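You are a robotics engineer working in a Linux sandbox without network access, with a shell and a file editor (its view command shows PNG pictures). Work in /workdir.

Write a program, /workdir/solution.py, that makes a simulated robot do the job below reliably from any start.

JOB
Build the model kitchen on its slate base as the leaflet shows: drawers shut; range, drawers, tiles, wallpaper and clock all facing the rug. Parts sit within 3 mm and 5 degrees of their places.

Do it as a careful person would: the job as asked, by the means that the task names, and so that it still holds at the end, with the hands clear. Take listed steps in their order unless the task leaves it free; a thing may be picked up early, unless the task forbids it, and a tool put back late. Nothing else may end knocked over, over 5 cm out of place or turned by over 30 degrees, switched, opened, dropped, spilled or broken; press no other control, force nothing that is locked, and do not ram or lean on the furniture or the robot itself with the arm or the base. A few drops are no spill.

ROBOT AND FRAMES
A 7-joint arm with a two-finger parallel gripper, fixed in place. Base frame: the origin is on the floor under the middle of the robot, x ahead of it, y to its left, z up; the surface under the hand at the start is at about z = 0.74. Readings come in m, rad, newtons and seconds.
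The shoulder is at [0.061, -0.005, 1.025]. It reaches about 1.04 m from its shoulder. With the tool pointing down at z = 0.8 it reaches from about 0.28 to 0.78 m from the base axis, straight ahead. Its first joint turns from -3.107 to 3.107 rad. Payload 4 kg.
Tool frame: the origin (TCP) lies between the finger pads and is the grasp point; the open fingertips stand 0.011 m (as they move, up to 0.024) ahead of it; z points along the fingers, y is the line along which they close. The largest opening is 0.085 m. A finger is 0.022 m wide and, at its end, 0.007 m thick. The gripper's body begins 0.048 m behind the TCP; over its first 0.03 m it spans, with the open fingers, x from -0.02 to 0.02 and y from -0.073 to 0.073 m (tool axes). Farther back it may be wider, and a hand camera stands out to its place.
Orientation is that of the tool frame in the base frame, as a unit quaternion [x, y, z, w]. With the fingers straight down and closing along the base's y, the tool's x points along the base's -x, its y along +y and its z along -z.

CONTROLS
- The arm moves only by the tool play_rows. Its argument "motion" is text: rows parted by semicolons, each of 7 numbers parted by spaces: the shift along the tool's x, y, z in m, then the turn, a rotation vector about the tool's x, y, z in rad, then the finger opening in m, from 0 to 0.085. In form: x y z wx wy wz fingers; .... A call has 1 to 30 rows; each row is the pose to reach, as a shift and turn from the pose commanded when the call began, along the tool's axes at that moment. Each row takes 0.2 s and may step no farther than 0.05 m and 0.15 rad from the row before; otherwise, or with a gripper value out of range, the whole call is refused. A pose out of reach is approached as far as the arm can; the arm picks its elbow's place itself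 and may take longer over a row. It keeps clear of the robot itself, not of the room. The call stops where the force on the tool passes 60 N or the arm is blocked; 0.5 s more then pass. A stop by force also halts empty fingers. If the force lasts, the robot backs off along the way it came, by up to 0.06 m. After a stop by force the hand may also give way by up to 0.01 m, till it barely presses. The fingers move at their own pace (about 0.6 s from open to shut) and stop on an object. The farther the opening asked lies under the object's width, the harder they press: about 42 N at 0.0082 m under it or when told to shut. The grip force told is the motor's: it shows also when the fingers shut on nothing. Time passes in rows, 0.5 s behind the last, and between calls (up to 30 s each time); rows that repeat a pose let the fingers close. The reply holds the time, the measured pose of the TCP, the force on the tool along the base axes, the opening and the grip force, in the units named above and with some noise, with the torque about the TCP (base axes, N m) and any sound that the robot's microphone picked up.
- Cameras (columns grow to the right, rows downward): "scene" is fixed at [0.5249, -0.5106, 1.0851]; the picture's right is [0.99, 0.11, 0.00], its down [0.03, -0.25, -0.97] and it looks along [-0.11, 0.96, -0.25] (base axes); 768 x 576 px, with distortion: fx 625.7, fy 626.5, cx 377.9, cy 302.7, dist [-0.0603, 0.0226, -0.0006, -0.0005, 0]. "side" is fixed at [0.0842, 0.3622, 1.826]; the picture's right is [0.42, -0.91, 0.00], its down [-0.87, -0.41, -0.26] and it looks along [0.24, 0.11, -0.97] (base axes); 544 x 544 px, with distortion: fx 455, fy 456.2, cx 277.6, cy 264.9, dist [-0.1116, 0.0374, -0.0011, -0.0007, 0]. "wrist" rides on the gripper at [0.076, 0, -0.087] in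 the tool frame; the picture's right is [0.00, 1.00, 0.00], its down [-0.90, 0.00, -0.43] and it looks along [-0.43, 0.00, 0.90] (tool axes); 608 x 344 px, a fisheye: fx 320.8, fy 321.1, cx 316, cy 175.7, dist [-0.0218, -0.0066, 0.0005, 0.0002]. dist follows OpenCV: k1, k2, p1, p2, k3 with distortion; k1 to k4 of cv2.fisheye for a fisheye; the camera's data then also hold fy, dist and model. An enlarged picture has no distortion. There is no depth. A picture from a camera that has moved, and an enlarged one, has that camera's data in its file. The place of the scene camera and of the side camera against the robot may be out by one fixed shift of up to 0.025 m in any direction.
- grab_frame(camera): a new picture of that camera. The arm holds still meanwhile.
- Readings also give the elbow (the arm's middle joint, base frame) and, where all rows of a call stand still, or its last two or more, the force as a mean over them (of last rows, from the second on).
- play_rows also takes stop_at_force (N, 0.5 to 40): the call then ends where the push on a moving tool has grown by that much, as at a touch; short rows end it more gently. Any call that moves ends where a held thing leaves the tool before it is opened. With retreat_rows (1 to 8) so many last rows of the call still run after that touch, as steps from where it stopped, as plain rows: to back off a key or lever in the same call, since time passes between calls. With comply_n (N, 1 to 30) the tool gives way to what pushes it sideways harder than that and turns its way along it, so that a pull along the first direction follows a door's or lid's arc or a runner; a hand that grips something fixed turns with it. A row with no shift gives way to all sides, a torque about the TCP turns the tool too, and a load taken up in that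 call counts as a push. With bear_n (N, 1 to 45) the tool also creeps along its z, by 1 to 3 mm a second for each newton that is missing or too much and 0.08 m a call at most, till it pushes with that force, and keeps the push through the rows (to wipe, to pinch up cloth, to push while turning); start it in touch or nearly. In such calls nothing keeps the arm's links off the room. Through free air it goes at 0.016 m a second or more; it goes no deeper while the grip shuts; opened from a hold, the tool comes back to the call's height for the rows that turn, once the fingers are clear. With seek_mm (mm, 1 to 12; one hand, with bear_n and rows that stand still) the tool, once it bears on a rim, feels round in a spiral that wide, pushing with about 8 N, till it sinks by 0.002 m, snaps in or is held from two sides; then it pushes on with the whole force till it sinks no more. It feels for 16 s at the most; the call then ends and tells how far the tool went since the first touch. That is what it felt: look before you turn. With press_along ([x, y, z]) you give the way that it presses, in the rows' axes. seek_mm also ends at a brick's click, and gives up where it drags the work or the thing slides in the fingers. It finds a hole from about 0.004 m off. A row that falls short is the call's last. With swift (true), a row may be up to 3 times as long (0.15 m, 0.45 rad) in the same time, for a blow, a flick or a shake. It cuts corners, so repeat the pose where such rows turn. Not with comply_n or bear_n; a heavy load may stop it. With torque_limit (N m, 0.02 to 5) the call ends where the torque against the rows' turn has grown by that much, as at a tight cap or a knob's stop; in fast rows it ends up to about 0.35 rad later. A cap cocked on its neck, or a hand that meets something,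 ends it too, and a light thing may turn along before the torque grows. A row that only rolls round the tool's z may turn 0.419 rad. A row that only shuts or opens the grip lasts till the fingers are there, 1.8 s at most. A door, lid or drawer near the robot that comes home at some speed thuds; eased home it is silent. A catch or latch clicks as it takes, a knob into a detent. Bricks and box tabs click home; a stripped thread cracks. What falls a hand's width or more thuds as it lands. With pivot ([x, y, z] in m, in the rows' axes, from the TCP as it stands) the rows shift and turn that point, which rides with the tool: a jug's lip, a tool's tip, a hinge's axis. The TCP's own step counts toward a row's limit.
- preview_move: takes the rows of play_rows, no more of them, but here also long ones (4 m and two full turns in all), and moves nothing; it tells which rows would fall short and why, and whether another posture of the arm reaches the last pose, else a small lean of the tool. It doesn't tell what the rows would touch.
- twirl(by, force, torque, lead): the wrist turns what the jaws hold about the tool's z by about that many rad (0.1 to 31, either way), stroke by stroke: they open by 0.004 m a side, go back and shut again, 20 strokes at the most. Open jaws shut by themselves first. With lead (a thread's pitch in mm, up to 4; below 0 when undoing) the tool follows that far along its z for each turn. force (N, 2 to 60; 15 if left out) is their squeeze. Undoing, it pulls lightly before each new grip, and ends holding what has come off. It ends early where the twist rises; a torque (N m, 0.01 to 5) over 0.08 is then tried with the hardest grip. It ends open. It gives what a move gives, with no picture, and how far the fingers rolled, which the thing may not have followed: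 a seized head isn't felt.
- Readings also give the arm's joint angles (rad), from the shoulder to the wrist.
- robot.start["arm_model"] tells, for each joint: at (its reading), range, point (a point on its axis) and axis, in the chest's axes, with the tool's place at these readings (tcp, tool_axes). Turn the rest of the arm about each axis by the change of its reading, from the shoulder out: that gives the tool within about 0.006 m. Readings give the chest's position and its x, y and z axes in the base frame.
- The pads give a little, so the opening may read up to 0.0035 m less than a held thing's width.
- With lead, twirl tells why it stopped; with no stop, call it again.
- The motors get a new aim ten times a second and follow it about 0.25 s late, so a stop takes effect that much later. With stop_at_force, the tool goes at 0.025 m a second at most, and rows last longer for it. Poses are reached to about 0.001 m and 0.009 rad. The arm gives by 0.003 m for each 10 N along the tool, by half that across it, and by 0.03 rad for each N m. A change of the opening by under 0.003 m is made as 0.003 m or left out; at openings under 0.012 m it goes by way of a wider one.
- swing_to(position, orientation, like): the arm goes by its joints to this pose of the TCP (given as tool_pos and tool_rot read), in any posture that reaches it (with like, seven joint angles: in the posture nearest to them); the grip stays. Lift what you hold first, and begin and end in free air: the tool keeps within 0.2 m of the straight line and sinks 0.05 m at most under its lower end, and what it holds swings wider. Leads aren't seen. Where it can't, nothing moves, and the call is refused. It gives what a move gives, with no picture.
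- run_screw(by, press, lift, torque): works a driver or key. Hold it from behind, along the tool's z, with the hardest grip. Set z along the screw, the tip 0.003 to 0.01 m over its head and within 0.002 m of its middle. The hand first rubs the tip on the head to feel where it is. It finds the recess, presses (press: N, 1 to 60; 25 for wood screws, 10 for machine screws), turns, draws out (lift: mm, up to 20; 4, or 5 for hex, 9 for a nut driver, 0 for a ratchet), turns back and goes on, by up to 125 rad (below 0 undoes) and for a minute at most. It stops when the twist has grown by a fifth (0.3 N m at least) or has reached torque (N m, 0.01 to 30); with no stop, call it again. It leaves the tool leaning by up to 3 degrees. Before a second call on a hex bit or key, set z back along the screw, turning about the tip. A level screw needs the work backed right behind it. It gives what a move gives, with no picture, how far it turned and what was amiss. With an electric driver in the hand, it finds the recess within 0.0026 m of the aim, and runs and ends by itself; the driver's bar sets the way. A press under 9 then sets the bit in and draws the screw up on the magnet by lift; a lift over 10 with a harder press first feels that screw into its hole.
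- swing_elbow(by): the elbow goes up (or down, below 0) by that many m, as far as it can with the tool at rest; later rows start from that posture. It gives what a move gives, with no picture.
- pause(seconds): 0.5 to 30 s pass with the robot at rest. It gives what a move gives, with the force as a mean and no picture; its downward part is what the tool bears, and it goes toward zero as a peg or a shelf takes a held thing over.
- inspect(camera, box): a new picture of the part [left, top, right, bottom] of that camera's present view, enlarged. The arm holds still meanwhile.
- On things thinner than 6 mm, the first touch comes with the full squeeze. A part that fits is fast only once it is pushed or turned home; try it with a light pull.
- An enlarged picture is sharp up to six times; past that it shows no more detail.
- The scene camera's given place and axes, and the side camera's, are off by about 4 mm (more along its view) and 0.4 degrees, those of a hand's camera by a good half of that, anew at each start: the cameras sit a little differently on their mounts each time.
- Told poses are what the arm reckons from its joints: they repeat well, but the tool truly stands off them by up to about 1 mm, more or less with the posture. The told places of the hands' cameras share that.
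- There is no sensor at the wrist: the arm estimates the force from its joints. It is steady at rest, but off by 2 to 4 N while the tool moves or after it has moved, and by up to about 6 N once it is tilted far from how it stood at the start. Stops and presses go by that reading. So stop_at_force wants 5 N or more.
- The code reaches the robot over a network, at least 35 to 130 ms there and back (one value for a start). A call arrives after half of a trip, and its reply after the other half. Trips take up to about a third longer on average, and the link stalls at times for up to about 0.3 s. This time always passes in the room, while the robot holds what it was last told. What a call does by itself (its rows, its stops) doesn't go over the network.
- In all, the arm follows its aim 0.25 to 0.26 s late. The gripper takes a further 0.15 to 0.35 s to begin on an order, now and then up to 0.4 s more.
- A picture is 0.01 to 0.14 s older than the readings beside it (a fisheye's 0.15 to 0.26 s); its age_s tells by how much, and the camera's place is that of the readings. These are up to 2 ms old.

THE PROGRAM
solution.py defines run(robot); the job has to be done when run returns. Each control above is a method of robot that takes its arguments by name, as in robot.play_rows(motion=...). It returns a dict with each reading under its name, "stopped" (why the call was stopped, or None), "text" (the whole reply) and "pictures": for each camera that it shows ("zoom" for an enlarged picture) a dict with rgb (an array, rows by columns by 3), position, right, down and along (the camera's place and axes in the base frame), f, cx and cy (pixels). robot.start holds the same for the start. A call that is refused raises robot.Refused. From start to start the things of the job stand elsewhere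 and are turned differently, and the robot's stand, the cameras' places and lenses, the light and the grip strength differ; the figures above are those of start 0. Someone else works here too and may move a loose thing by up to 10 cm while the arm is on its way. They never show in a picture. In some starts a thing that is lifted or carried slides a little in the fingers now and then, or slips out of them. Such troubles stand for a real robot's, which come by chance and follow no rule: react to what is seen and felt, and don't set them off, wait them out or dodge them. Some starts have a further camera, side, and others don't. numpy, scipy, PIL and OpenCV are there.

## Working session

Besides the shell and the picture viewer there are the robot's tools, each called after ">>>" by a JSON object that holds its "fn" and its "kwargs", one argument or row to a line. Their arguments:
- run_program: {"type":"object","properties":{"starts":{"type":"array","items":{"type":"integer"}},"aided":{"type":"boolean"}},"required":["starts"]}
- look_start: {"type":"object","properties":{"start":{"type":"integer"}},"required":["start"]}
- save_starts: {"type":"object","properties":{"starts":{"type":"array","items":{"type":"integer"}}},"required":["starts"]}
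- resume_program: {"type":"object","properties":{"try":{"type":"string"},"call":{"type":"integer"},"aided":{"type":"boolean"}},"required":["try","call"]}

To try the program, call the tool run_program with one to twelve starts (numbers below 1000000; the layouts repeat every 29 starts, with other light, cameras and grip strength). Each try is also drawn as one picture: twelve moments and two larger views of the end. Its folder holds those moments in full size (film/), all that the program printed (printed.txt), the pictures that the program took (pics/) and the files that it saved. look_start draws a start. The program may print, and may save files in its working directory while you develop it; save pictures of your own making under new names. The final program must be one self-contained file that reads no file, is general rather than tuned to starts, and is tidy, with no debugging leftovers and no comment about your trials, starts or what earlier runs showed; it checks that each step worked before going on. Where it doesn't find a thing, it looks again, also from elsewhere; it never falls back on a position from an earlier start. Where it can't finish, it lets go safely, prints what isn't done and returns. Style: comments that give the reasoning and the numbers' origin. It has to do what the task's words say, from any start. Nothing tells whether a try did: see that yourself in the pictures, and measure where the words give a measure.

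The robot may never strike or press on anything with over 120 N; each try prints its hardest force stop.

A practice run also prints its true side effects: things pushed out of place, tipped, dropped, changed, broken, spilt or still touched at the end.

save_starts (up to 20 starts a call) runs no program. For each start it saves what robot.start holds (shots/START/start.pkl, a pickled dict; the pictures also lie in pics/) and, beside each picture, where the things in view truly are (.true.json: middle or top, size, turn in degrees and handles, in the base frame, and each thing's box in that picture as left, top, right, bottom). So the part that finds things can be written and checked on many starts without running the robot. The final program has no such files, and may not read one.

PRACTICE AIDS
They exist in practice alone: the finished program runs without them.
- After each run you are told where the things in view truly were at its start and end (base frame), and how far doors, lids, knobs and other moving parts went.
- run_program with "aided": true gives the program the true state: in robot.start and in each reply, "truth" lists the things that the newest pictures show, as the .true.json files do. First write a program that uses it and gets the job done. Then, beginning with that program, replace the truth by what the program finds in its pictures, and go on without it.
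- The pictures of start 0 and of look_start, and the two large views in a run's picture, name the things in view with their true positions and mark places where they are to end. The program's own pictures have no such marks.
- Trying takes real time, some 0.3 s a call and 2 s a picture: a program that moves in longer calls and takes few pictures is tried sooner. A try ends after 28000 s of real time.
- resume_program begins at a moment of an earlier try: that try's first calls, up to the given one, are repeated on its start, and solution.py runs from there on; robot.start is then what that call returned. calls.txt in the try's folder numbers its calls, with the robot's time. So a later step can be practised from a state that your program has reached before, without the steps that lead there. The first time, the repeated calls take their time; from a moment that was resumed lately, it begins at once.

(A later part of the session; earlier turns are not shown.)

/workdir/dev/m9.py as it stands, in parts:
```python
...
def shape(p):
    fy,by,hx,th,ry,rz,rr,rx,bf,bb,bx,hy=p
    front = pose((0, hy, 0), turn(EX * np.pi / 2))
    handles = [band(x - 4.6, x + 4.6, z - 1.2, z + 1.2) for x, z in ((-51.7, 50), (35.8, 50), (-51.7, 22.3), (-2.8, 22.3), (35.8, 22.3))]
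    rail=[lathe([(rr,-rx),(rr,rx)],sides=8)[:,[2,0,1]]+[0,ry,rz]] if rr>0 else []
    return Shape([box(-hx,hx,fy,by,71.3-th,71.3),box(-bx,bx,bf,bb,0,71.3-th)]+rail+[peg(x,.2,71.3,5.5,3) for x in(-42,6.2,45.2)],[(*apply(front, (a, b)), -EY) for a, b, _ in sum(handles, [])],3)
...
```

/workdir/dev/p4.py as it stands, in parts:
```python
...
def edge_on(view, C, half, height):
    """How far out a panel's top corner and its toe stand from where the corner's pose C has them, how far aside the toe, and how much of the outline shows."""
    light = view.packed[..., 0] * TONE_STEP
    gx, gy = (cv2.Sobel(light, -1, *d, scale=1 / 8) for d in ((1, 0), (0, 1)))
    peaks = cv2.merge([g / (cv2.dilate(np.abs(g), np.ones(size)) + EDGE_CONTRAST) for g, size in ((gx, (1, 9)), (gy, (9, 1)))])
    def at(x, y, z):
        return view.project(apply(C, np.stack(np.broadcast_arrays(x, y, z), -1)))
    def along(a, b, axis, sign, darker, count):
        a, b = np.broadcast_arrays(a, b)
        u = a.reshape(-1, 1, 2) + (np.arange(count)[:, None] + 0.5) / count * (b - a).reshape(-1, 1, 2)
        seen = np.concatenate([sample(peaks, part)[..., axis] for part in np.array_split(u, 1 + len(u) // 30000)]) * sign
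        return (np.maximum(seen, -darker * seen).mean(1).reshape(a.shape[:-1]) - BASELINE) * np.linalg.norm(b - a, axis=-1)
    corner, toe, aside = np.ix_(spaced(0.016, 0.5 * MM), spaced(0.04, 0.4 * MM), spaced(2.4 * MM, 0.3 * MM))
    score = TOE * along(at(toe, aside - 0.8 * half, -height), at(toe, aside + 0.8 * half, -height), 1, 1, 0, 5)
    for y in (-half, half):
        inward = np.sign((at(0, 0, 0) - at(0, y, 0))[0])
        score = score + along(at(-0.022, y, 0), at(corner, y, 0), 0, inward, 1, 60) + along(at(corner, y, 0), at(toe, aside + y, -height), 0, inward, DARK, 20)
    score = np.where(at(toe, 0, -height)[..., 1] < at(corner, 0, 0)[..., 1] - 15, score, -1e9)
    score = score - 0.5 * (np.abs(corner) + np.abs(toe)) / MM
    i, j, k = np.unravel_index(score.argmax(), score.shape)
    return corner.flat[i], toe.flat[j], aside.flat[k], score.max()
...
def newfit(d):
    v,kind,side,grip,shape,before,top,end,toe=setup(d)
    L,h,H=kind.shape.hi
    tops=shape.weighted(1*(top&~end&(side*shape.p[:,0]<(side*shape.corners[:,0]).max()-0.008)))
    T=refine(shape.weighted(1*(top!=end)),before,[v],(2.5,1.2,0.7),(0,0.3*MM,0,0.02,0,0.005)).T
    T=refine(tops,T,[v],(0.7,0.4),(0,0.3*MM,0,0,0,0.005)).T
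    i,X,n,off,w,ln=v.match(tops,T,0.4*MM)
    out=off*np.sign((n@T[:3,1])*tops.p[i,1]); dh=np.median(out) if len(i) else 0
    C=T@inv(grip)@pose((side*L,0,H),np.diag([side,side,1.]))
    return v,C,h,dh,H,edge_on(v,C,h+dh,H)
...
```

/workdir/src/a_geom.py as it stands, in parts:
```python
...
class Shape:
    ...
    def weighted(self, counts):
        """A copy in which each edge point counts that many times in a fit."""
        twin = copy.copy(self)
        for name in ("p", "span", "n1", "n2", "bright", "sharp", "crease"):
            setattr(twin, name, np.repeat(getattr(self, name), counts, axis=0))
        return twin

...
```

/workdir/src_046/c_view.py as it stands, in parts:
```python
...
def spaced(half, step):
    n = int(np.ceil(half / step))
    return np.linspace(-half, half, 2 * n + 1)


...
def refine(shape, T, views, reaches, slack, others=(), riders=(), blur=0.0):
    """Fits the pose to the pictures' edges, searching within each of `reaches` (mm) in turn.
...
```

View /workdir/view/a.png

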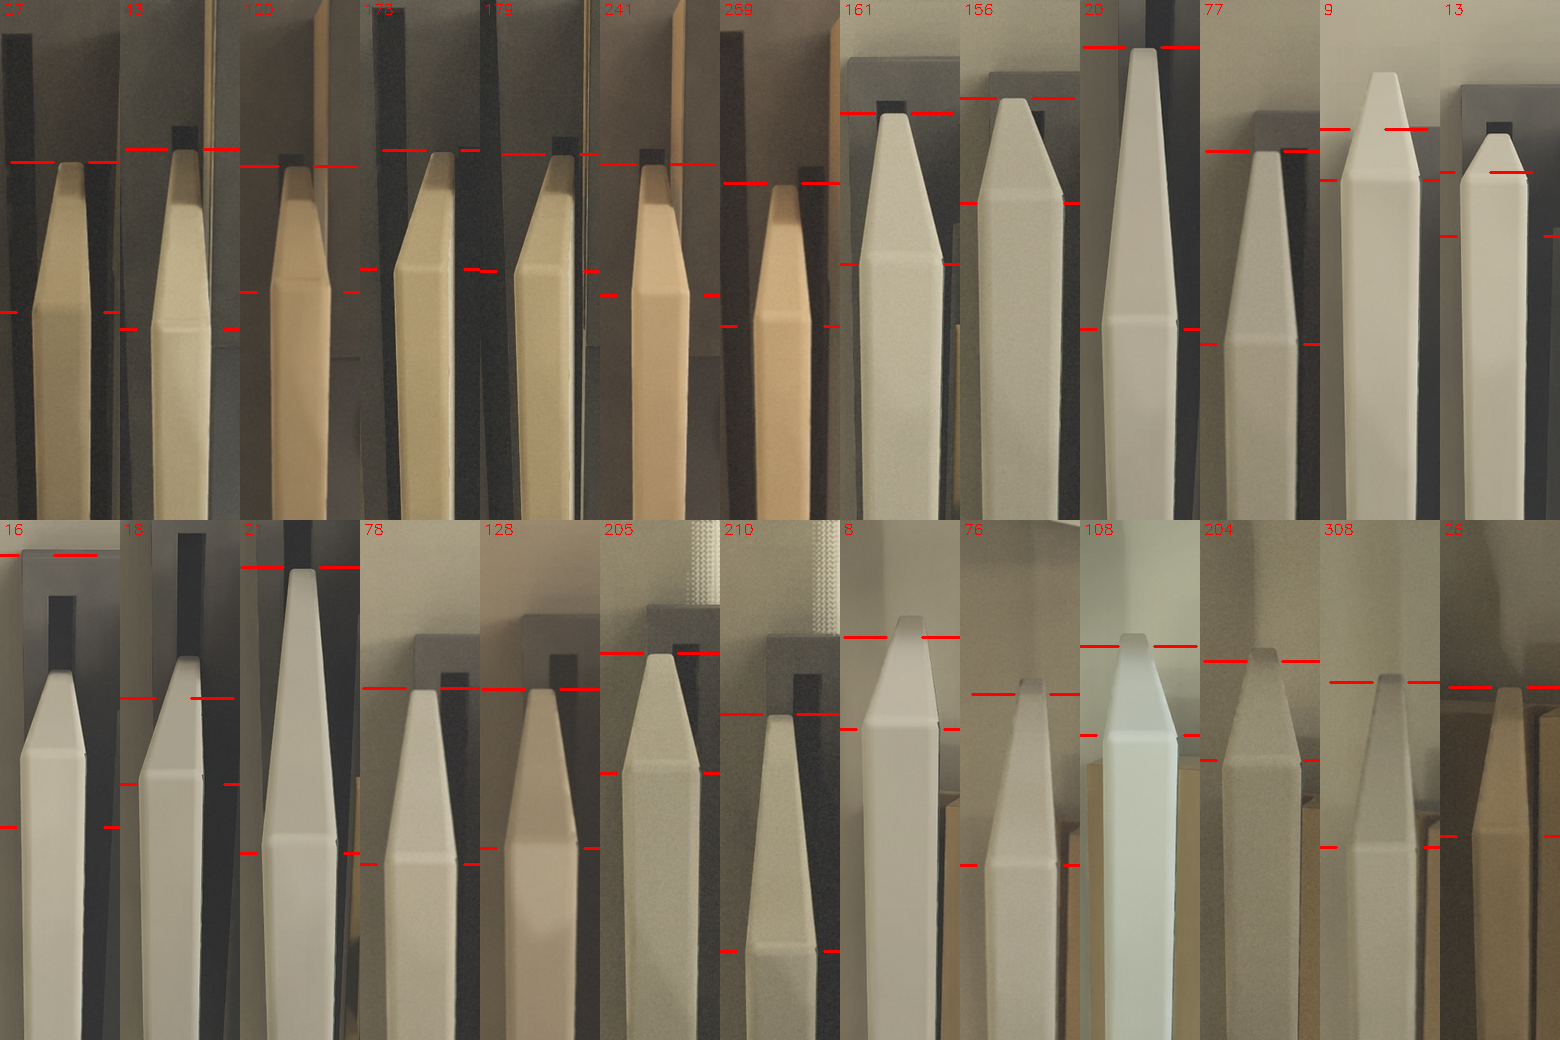

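```bash
cd /workdir; python3 - <<'EOF'
s=open('dev/p4.py').read()
s=s.replace("""    T=refine(shape.weighted(1*(top!=end)),before,[v],(2.5,1.2,0.7),(0,0.3*MM,0,0.02,0,0.005)).T
    T=refine(tops,T,[v],(0.7,0.4),(0,0.3*MM,0,0,0,0.005)).T
""","""    T=refine(tops,before,[v],(2.5,1.2,0.7,0.4),(0,0.5*MM,0,0,0,0.005)).T
""").replace("spaced(2.4 * MM, 0.3 * MM)","spaced(5 * MM, 0.3 * MM)")
open('dev/p4.py','w').write(s)
EOF
time python3 dev/p4.py > /tmp/p4.txt; cat /tmp/p4.txt | sed 's/ dh0/ ./; s/ dh-0/ -./' | paste - - - - | cut -c1-190
```

```text
2 45_11 t c-3.5 t0.8 o0.0 ..08 s371	3 45_11 t c-3.0 t0.0 o0.0 ..07 s409	4 45_11 t c-3.0 t-1.2 o0.0 ..10 s395	5 45_11 t c-3.5 t0.0 o0.0 ..11 s372
8 45_11 w c6.0 t8.0 o-1.8 ..05 s372	9 45_11 w c5.0 t24.0 o-2.9 ..13 s360	10 45_11 w c6.5 t23.2 o0.3 -..01 s336	11 45_11 w c7.0 t-1.2 o0.9 -..10 s373
12 45_11 w c7.0 t6.8 o-5.0 ..00 s368	13 45_11 w c1.5 t-12.0 o0.0 -..00 s150	14 45_11 w c10.0 t-10.8 o-5.0 -..01 s152	15 45_11 w c9.5 t-19.2 o0.0 -..01 s218
16 45_11 w c5.5 t8.8 o-0.6 ..02 s173	17 45_11 w c9.0 t-26.0 o-0.9 -..07 s340	18 45_11 w c13.0 t-37.2 o-5.0 -..01 s131	19 45_11 w c0.5 t-15.6 o-3.5 ..04 s242
20 45_11 w c4.0 t-11.6 o-2.9 ..04 s466	21 45_11 w c4.0 t-13.2 o-0.6 ..02 s537	22 45_11 w c4.0 t-8.4 o-0.9 ..02 s550	23 45_11 w c2.0 t0.0 o0.3 ..12 s479
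26 45_13 t c-7.0 t-5.2 o0.0 ..08 s341	27 45_13 t c-8.0 t0.0 o-0.6 ..14 s339	28 45_13 t c-6.5 t-4.4 o-0.3 ..11 s321	29 45_13 t c-7.5 t0.0 o-0.3 ..12 s310
32 45_13 w c-2.0 t-1.6 o-0.3 -..10 s333	33 45_13 w c-2.5 t0.4 o-0.6 -..09 s452	34 45_13 w c-3.0 t-0.4 o1.2 ..01 s447	35 45_13 w c-3.0 t0.4 o-0.9 ..01 s452
36 45_13 w c-2.5 t-2.0 o-0.9 -..03 s465	37 45_13 w c-2.5 t0.0 o-0.3 -..02 s452	40 45_2 t c-3.0 t-0.8 o0.0 ..10 s390	41 45_2 t c-4.5 t5.6 o0.0 ..12 s409
42 45_2 t c-4.0 t-2.0 o0.0 ..13 s422	43 45_2 t c-4.5 t27.2 o-3.8 ..13 s386	46 45_2 w c0.0 t-3.6 o-0.9 -..14 s350	47 45_2 w c-0.5 t0.4 o-0.3 -..09 s481
48 45_2 w c-1.0 t0.4 o0.6 -..01 s490	49 45_2 w c-0.5 t0.0 o0.0 -..02 s486	52 45_3 t c-1.0 t1.2 o0.0 ..08 s372	53 45_3 t c-1.0 t0.0 o0.0 ..11 s422
54 45_3 t c-1.0 t0.0 o0.0 ..13 s411	55 45_3 t c-1.0 t0.0 o0.0 ..12 s371	58 45_3 w c-1.0 t-2.8 o0.0 -..14 s331	59 45_3 w c-1.5 t0.0 o-0.9 -..11 s451
60 45_3 w c-2.0 t-0.4 o-0.6 ..02 s464	61 45_3 w c-2.0 t0.4 o0.9 ..02 s458	64 45_6 t c-1.0 t1.2 o-0.3 ..08 s295	65 45_6 t c-2.5 t7.2 o-0.3 ..12 s415
66 45_6 t c-2.0 t0.0 o0.0 ..15 s454	67 45_6 t c-2.0 t0.0 o0.0 ..14 s421	70 45_8 t c-3.0 t-1.2 o0.0 ..07 s397	71 45_8 t c-3.0 t0.0 o-0.3 ..11 s419
72 45_8 t c-3.0 t-1.2 o0.0 ..13 s404	73 45_8 t c-3.5 t0.0 o0.0 ..13 s371	76 45_8 w c-5.0 t-6.8 o-2.1 -..02 s381	77 45_8 w c-5.5 t0.4 o0.3 ..04 s467
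78 45_8 w c-5.0 t-3.2 o0.3 ..01 s447	79 45_8 w c-3.5 t-13.6 o1.2 -..07 s451	80 45_8 w c-5.0 t-2.4 o-0.3 ..01 s433	81 45_8 w c-5.0 t0.0 o-0.3 ..03 s433
82 45_8 w c-5.0 t-3.6 o-1.5 -..01 s446	83 45_8 w c-5.0 t0.4 o-0.3 ..01 s452	86 46_0 t c-0.5 t0.4 o-0.3 -..02 s232	87 46_0 t c-0.5 t0.0 o0.0 -..02 s212
88 46_0 t c-0.5 t0.0 o0.0 -..02 s234	89 46_0 t c-0.5 t0.0 o0.3 -..01 s205	92 46_1 t c-0.5 t1.2 o-0.3 ..05 s414	93 46_1 t c-0.5 t0.0 o0.0 ..10 s433
94 46_1 t c-0.5 t0.0 o0.0 ..11 s436	95 46_1 t c-0.5 t0.0 o0.0 ..10 s407	96 46_1 w c0.5 t-2.0 o-0.6 -..06 s414	97 46_1 w c0.0 t0.4 o0.0 -..02 s490
98 46_1 w c0.5 t0.0 o0.0 -..04 s494	99 46_1 w c0.5 t0.0 o0.0 -..05 s505	102 46_12 t c-1.5 t0.0 o0.0 ..05 s356	103 46_12 t c-1.5 t0.0 o-0.3 ..08 s397
104 46_12 t c-1.5 t0.0 o-0.3 ..09 s381	105 46_12 t c-1.5 t0.0 o-0.3 ..08 s379	108 46_12 w c4.0 t2.4 o-1.2 -..08 s384	109 46_12 w c4.0 t0.0 o0.3 -..08 s476
110 46_12 w c3.5 t1.2 o-0.6 -..02 s477	111 46_12 w c3.5 t0.0 o0.0 -..03 s491	112 46_12 w c3.5 t-2.8 o0.3 ..03 s490	113 46_12 w c3.5 t0.4 o0.3 -..00 s488
114 46_12 w c3.5 t0.0 o0.0 -..00 s488	117 46_5 t c-3.0 t-2.8 o0.0 ..04 s365	118 46_5 t c-3.5 t0.0 o0.0 ..11 s393	119 46_5 t c-3.5 t-1.2 o0.0 ..16 s385
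120 46_5 t c-3.5 t0.0 o0.0 ..15 s336	121 46_5 t c-4.0 t0.0 o0.3 ..16 s333	122 46_5 t c-4.0 t-0.4 o0.0 ..16 s319	123 46_5 t c-4.0 t0.0 o0.3 ..15 s239
126 46_5 w c-3.0 t-6.8 o-2.6 -..09 s312	127 46_5 w c-4.0 t0.4 o0.6 ..01 s433	128 46_5 w c-3.5 t-8.4 o-0.3 -..01 s420	129 46_5 w c-4.0 t-0.8 o0.0 ..04 s444
130 46_5 w c-4.0 t0.0 o-0.3 ..06 s446	133 46_6 t c-3.5 t-0.4 o0.0 ..17 s246	134 46_6 t c-3.5 t0.0 o-0.6 ..16 s213	135 46_6 t c-3.0 t0.0 o-0.6 ..17 s306
136 46_6 t c-2.5 t0.0 o0.0 ..16 s381	139 46_7 t c1.5 t4.0 o-0.3 ..05 s416	140 46_7 t c2.5 t0.0 o0.0 ..02 s445	141 46_7 t c1.5 t2.0 o-0.3 ..08 s432
142 46_7 t c1.5 t2.4 o0.0 ..05 s468	143 46_7 t c1.0 t2.4 o0.0 ..09 s470	144 46_7 t c1.0 t2.0 o0.0 ..06 s494	145 46_7 t c0.5 t2.0 o0.0 ..07 s503
146 46_7 t c0.5 t2.0 o0.0 ..06 s517	147 46_7 t c2.0 t0.0 o0.0 -..08 s544	148 46_7 t c0.0 t1.6 o0.0 ..08 s535	149 46_7 t c-0.5 t2.0 o0.0 ..09 s551
150 46_7 t c-0.5 t1.2 o-0.3 ..09 s542	151 46_7 t c-0.5 t1.2 o-0.3 ..08 s426	152 46_7 t c0.0 t0.0 o0.3 ..06 s425	155 46_7 w c6.0 t8.0 o-2.1 ..07 s439
156 46_7 w c5.5 t6.4 o-2.1 ..08 s486	157 46_7 w c6.0 t0.8 o-2.4 ..01 s513	158 46_7 w c6.0 t-0.8 o0.0 ..04 s550	159 46_7 w c2.0 t4.0 o0.0 -..01 s477
160 46_7 w c1.5 t-1.6 o0.0 ..07 s505	161 46_7 w c1.5 t0.0 o0.0 ..09 s506	164 46_9 t c-3.5 t-1.2 o0.0 ..04 s410	165 46_9 t c-3.5 t0.0 o0.0 ..10 s423
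166 46_9 t c-3.5 t-1.2 o0.0 ..13 s407	167 46_9 t c-4.0 t0.0 o0.3 ..13 s381	170 46_9 w c1.5 t0.4 o0.6 -..15 s411	171 46_9 w c1.5 t0.4 o-0.6 -..13 s496
172 46_9 w c1.0 t0.4 o-0.3 -..02 s504	173 46_9 w c1.0 t0.0 o0.3 -..02 s503	176 47_0 t c-1.0 t0.4 o-0.3 -..02 s191	177 47_0 t c-0.5 t0.0 o-0.3 -..01 s206
178 47_0 t c-1.0 t0.0 o0.0 -..02 s231	179 47_0 t c-1.0 t0.0 o0.3 -..02 s216	182 47_0 w c1.5 t-2.4 o-1.2 ..02 s311	183 47_0 w c2.0 t0.0 o0.3 ..01 s439
184 47_0 w c2.5 t0.8 o-0.3 -..09 s444	185 47_0 w c2.5 t0.0 o0.0 -..10 s430	188 47_15 t c-2.5 t0.4 o0.0 ..08 s418	189 47_15 t c-2.5 t0.0 o0.0 ..10 s425
190 47_15 t c-2.5 t0.0 o0.0 ..10 s419	191 47_15 t c-2.5 t0.0 o0.0 ..09 s405	192 47_15 w c0.0 t-1.6 o-0.6 -..01 s401	193 47_15 w c-0.5 t0.0 o0.0 ..01 s488
194 47_15 w c-0.5 t0.0 o-0.3 -..03 s482	195 47_15 w c0.0 t0.0 o0.0 -..03 s504	198 47_16 t c-3.5 t-0.8 o0.0 ..06 s384	199 47_16 t c-3.5 t0.0 o0.0 ..11 s413
200 47_16 t c-3.0 t30.0 o4.7 ..10 s387	201 47_16 t c-4.0 t0.0 o-0.3 ..09 s220	204 47_16 w c6.0 t3.6 o-1.2 ..02 s400	205 47_16 w c6.0 t0.0 o-1.5 ..00 s505
206 47_16 w c7.0 t-11.2 o0.0 -..03 s454	207 47_16 w c6.5 t-14.0 o1.5 -..03 s495	208 47_16 w c-9.0 t-7.2 o-0.3 -..03 s438	209 47_16 w c-8.5 t-12.8 o-0.6 -..03 s470
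210 47_16 w c-12.0 t-10.8 o-0.3 -..04 s429	211 47_16 w c-12.0 t-16.8 o0.0 -..04 s443	212 47_16 w c-16.0 t-14.8 o-0.3 -..06 s414	213 47_16 w c-15.5 t-24.8 o-0.6 -..04 s405
214 47_16 w c-14.5 t-35.6 o-0.6 -..08 s411	215 47_16 w c-1.5 t-32.0 o-1.2 -..07 s5	216 47_16 w c12.0 t-8.0 o-3.5 -..07 s-41	217 47_16 w c-16.0 t-14.0 o-3.8 ..05 s-2
218 47_16 w c-16.0 t-24.8 o-2.6 -..05 s46	219 47_16 w c16.0 t-0.4 o-1.2 ..02 s121	220 47_16 w c0.5 t-19.2 o0.9 ..07 s-31	221 47_16 w c2.5 t-4.8 o1.8 -..05 s-12
222 47_16 w c-3.5 t-17.6 o-2.4 -..10 s-35	223 47_16 w c-15.5 t-14.8 o1.5 -..13 s10	224 47_16 w c-16.0 t-29.2 o0.0 -..11 s5	225 47_16 w c-16.0 t-1.6 o0.9 -..08 s78
226 47_16 w c-16.0 t-20.8 o-0.3 -..07 s77	227 47_16 w c-16.0 t-28.4 o0.0 -..02 s146	228 47_16 w c-16.0 t-16.8 o0.0 ..01 s187	229 47_16 w c-15.5 t1.6 o0.0 -..00 s230
230 47_16 w c-8.0 t8.8 o2.1 -..10 s117	231 47_16 w c-11.0 t1.2 o0.9 -..01 s108	232 47_16 w c7.0 t-14.0 o-4.4 -..06 s-30	233 47_16 w c7.0 t-2.8 o1.8 -..03 s65
234 47_16 w c-16.0 t-33.6 o1.2 -..04 s13	235 47_16 w c-15.5 t-1.2 o2.6 ..05 s-10	238 47_17 t c-3.5 t-2.4 o0.3 ..05 s364	239 47_17 t c-4.0 t0.0 o0.0 ..11 s391
240 47_17 t c-4.0 t-1.2 o0.0 ..12 s371	241 47_17 t c-4.0 t0.0 o0.0 ..12 s346	244 47_17 w c-0.5 t-2.4 o0.3 -..13 s317	245 47_17 w c-0.5 t0.4 o-0.9 -..09 s479
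246 47_17 w c-1.0 t0.0 o0.3 -..02 s468	247 47_17 w c-0.5 t0.0 o0.0 -..01 s465	250 47_18 t c-3.5 t-0.4 o-0.3 ..08 s380	251 47_18 t c-5.0 t4.8 o0.0 ..11 s397
252 47_18 t c-4.0 t-1.6 o0.0 ..10 s420	253 47_18 t c-4.0 t-1.6 o0.0 ..11 s400	254 47_18 t c-4.0 t0.0 o0.0 ..11 s383	257 47_19 t c-5.5 t-3.2 o0.0 ..04 s387
258 47_19 t c-6.0 t0.0 o-0.3 ..11 s412	259 47_19 t c-6.0 t-3.2 o-0.3 ..17 s350	260 47_19 t c-6.5 t-2.8 o-0.3 ..16 s220	261 47_19 t c-4.0 t-3.2 o0.0 ..12 s407
262 47_19 t c-4.5 t-2.4 o0.0 ..16 s373	263 47_19 t c-3.5 t-3.6 o0.0 ..12 s397	264 47_19 t c-3.5 t-2.4 o0.0 ..14 s384	265 47_19 t c-3.0 t-2.8 o0.0 ..12 s408
266 47_19 t c-3.0 t-1.6 o0.0 ..14 s396	267 47_19 t c-3.0 t-1.6 o-0.3 ..13 s371	268 47_19 t c-3.0 t-2.4 o0.0 ..13 s420	269 47_19 t c-3.0 t-1.6 o0.0 ..14 s396
270 47_19 t c-3.5 t20.4 o-3.5 ..01 s202	273 47_19 w c-1.0 t-4.0 o-0.3 -..16 s353	274 47_19 w c-1.5 t0.4 o-0.6 -..10 s478	275 47_19 w c-2.0 t-1.6 o1.2 -..01 s470
276 47_19 w c-2.0 t0.0 o-0.3 -..00 s466	279 47_20 t c-3.5 t-2.0 o0.0 ..01 s394	280 47_20 t c-4.0 t0.0 o0.3 ..06 s417	281 47_20 t c-4.0 t-1.6 o0.3 ..09 s386
282 47_20 t c-4.0 t0.0 o0.3 ..10 s361	283 47_20 w c-0.5 t-1.6 o1.5 -..10 s405	284 47_20 w c-1.0 t1.2 o-1.8 -..05 s492	285 47_20 w c-1.0 t-0.8 o0.0 -..03 s474
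286 47_20 w c-1.0 t0.0 o0.0 -..03 s493	289 47_4 t c-3.5 t0.0 o-0.3 ..10 s392	290 47_4 t c-3.5 t0.0 o0.0 ..11 s416	291 47_4 t c-3.5 t-1.2 o0.0 ..11 s400
292 47_4 t c-4.0 t0.0 o0.0 ..11 s374	295 47_4 w c1.5 t1.2 o0.0 -..11 s419	296 47_4 w c2.0 t0.4 o-0.6 -..12 s495	297 47_4 w c0.5 t3.6 o0.0 ..00 s528
298 47_4 w c1.0 t-2.0 o-0.9 ..01 s538	299 47_4 w c0.5 t0.0 o0.3 ..02 s537	302 47_6 t c-1.5 t0.8 o-0.3 ..09 s308	303 47_6 t c-2.0 t0.0 o-0.3 ..16 s357
304 47_6 t c-2.0 t0.0 o-0.3 ..16 s379	305 47_6 t c-1.5 t0.0 o0.0 ..07 s327	308 47_6 w c-3.0 t-2.8 o-1.5 ..01 s242	309 47_6 w c-4.5 t6.0 o1.2 ..09 s461
310 47_6 w c-4.0 t-0.8 o0.0 ..04 s480	311 47_6 w c-4.0 t0.0 o0.0 ..06 s486		
real	2m28.649s
user	2m2.163s
sys	0m32.307s
```

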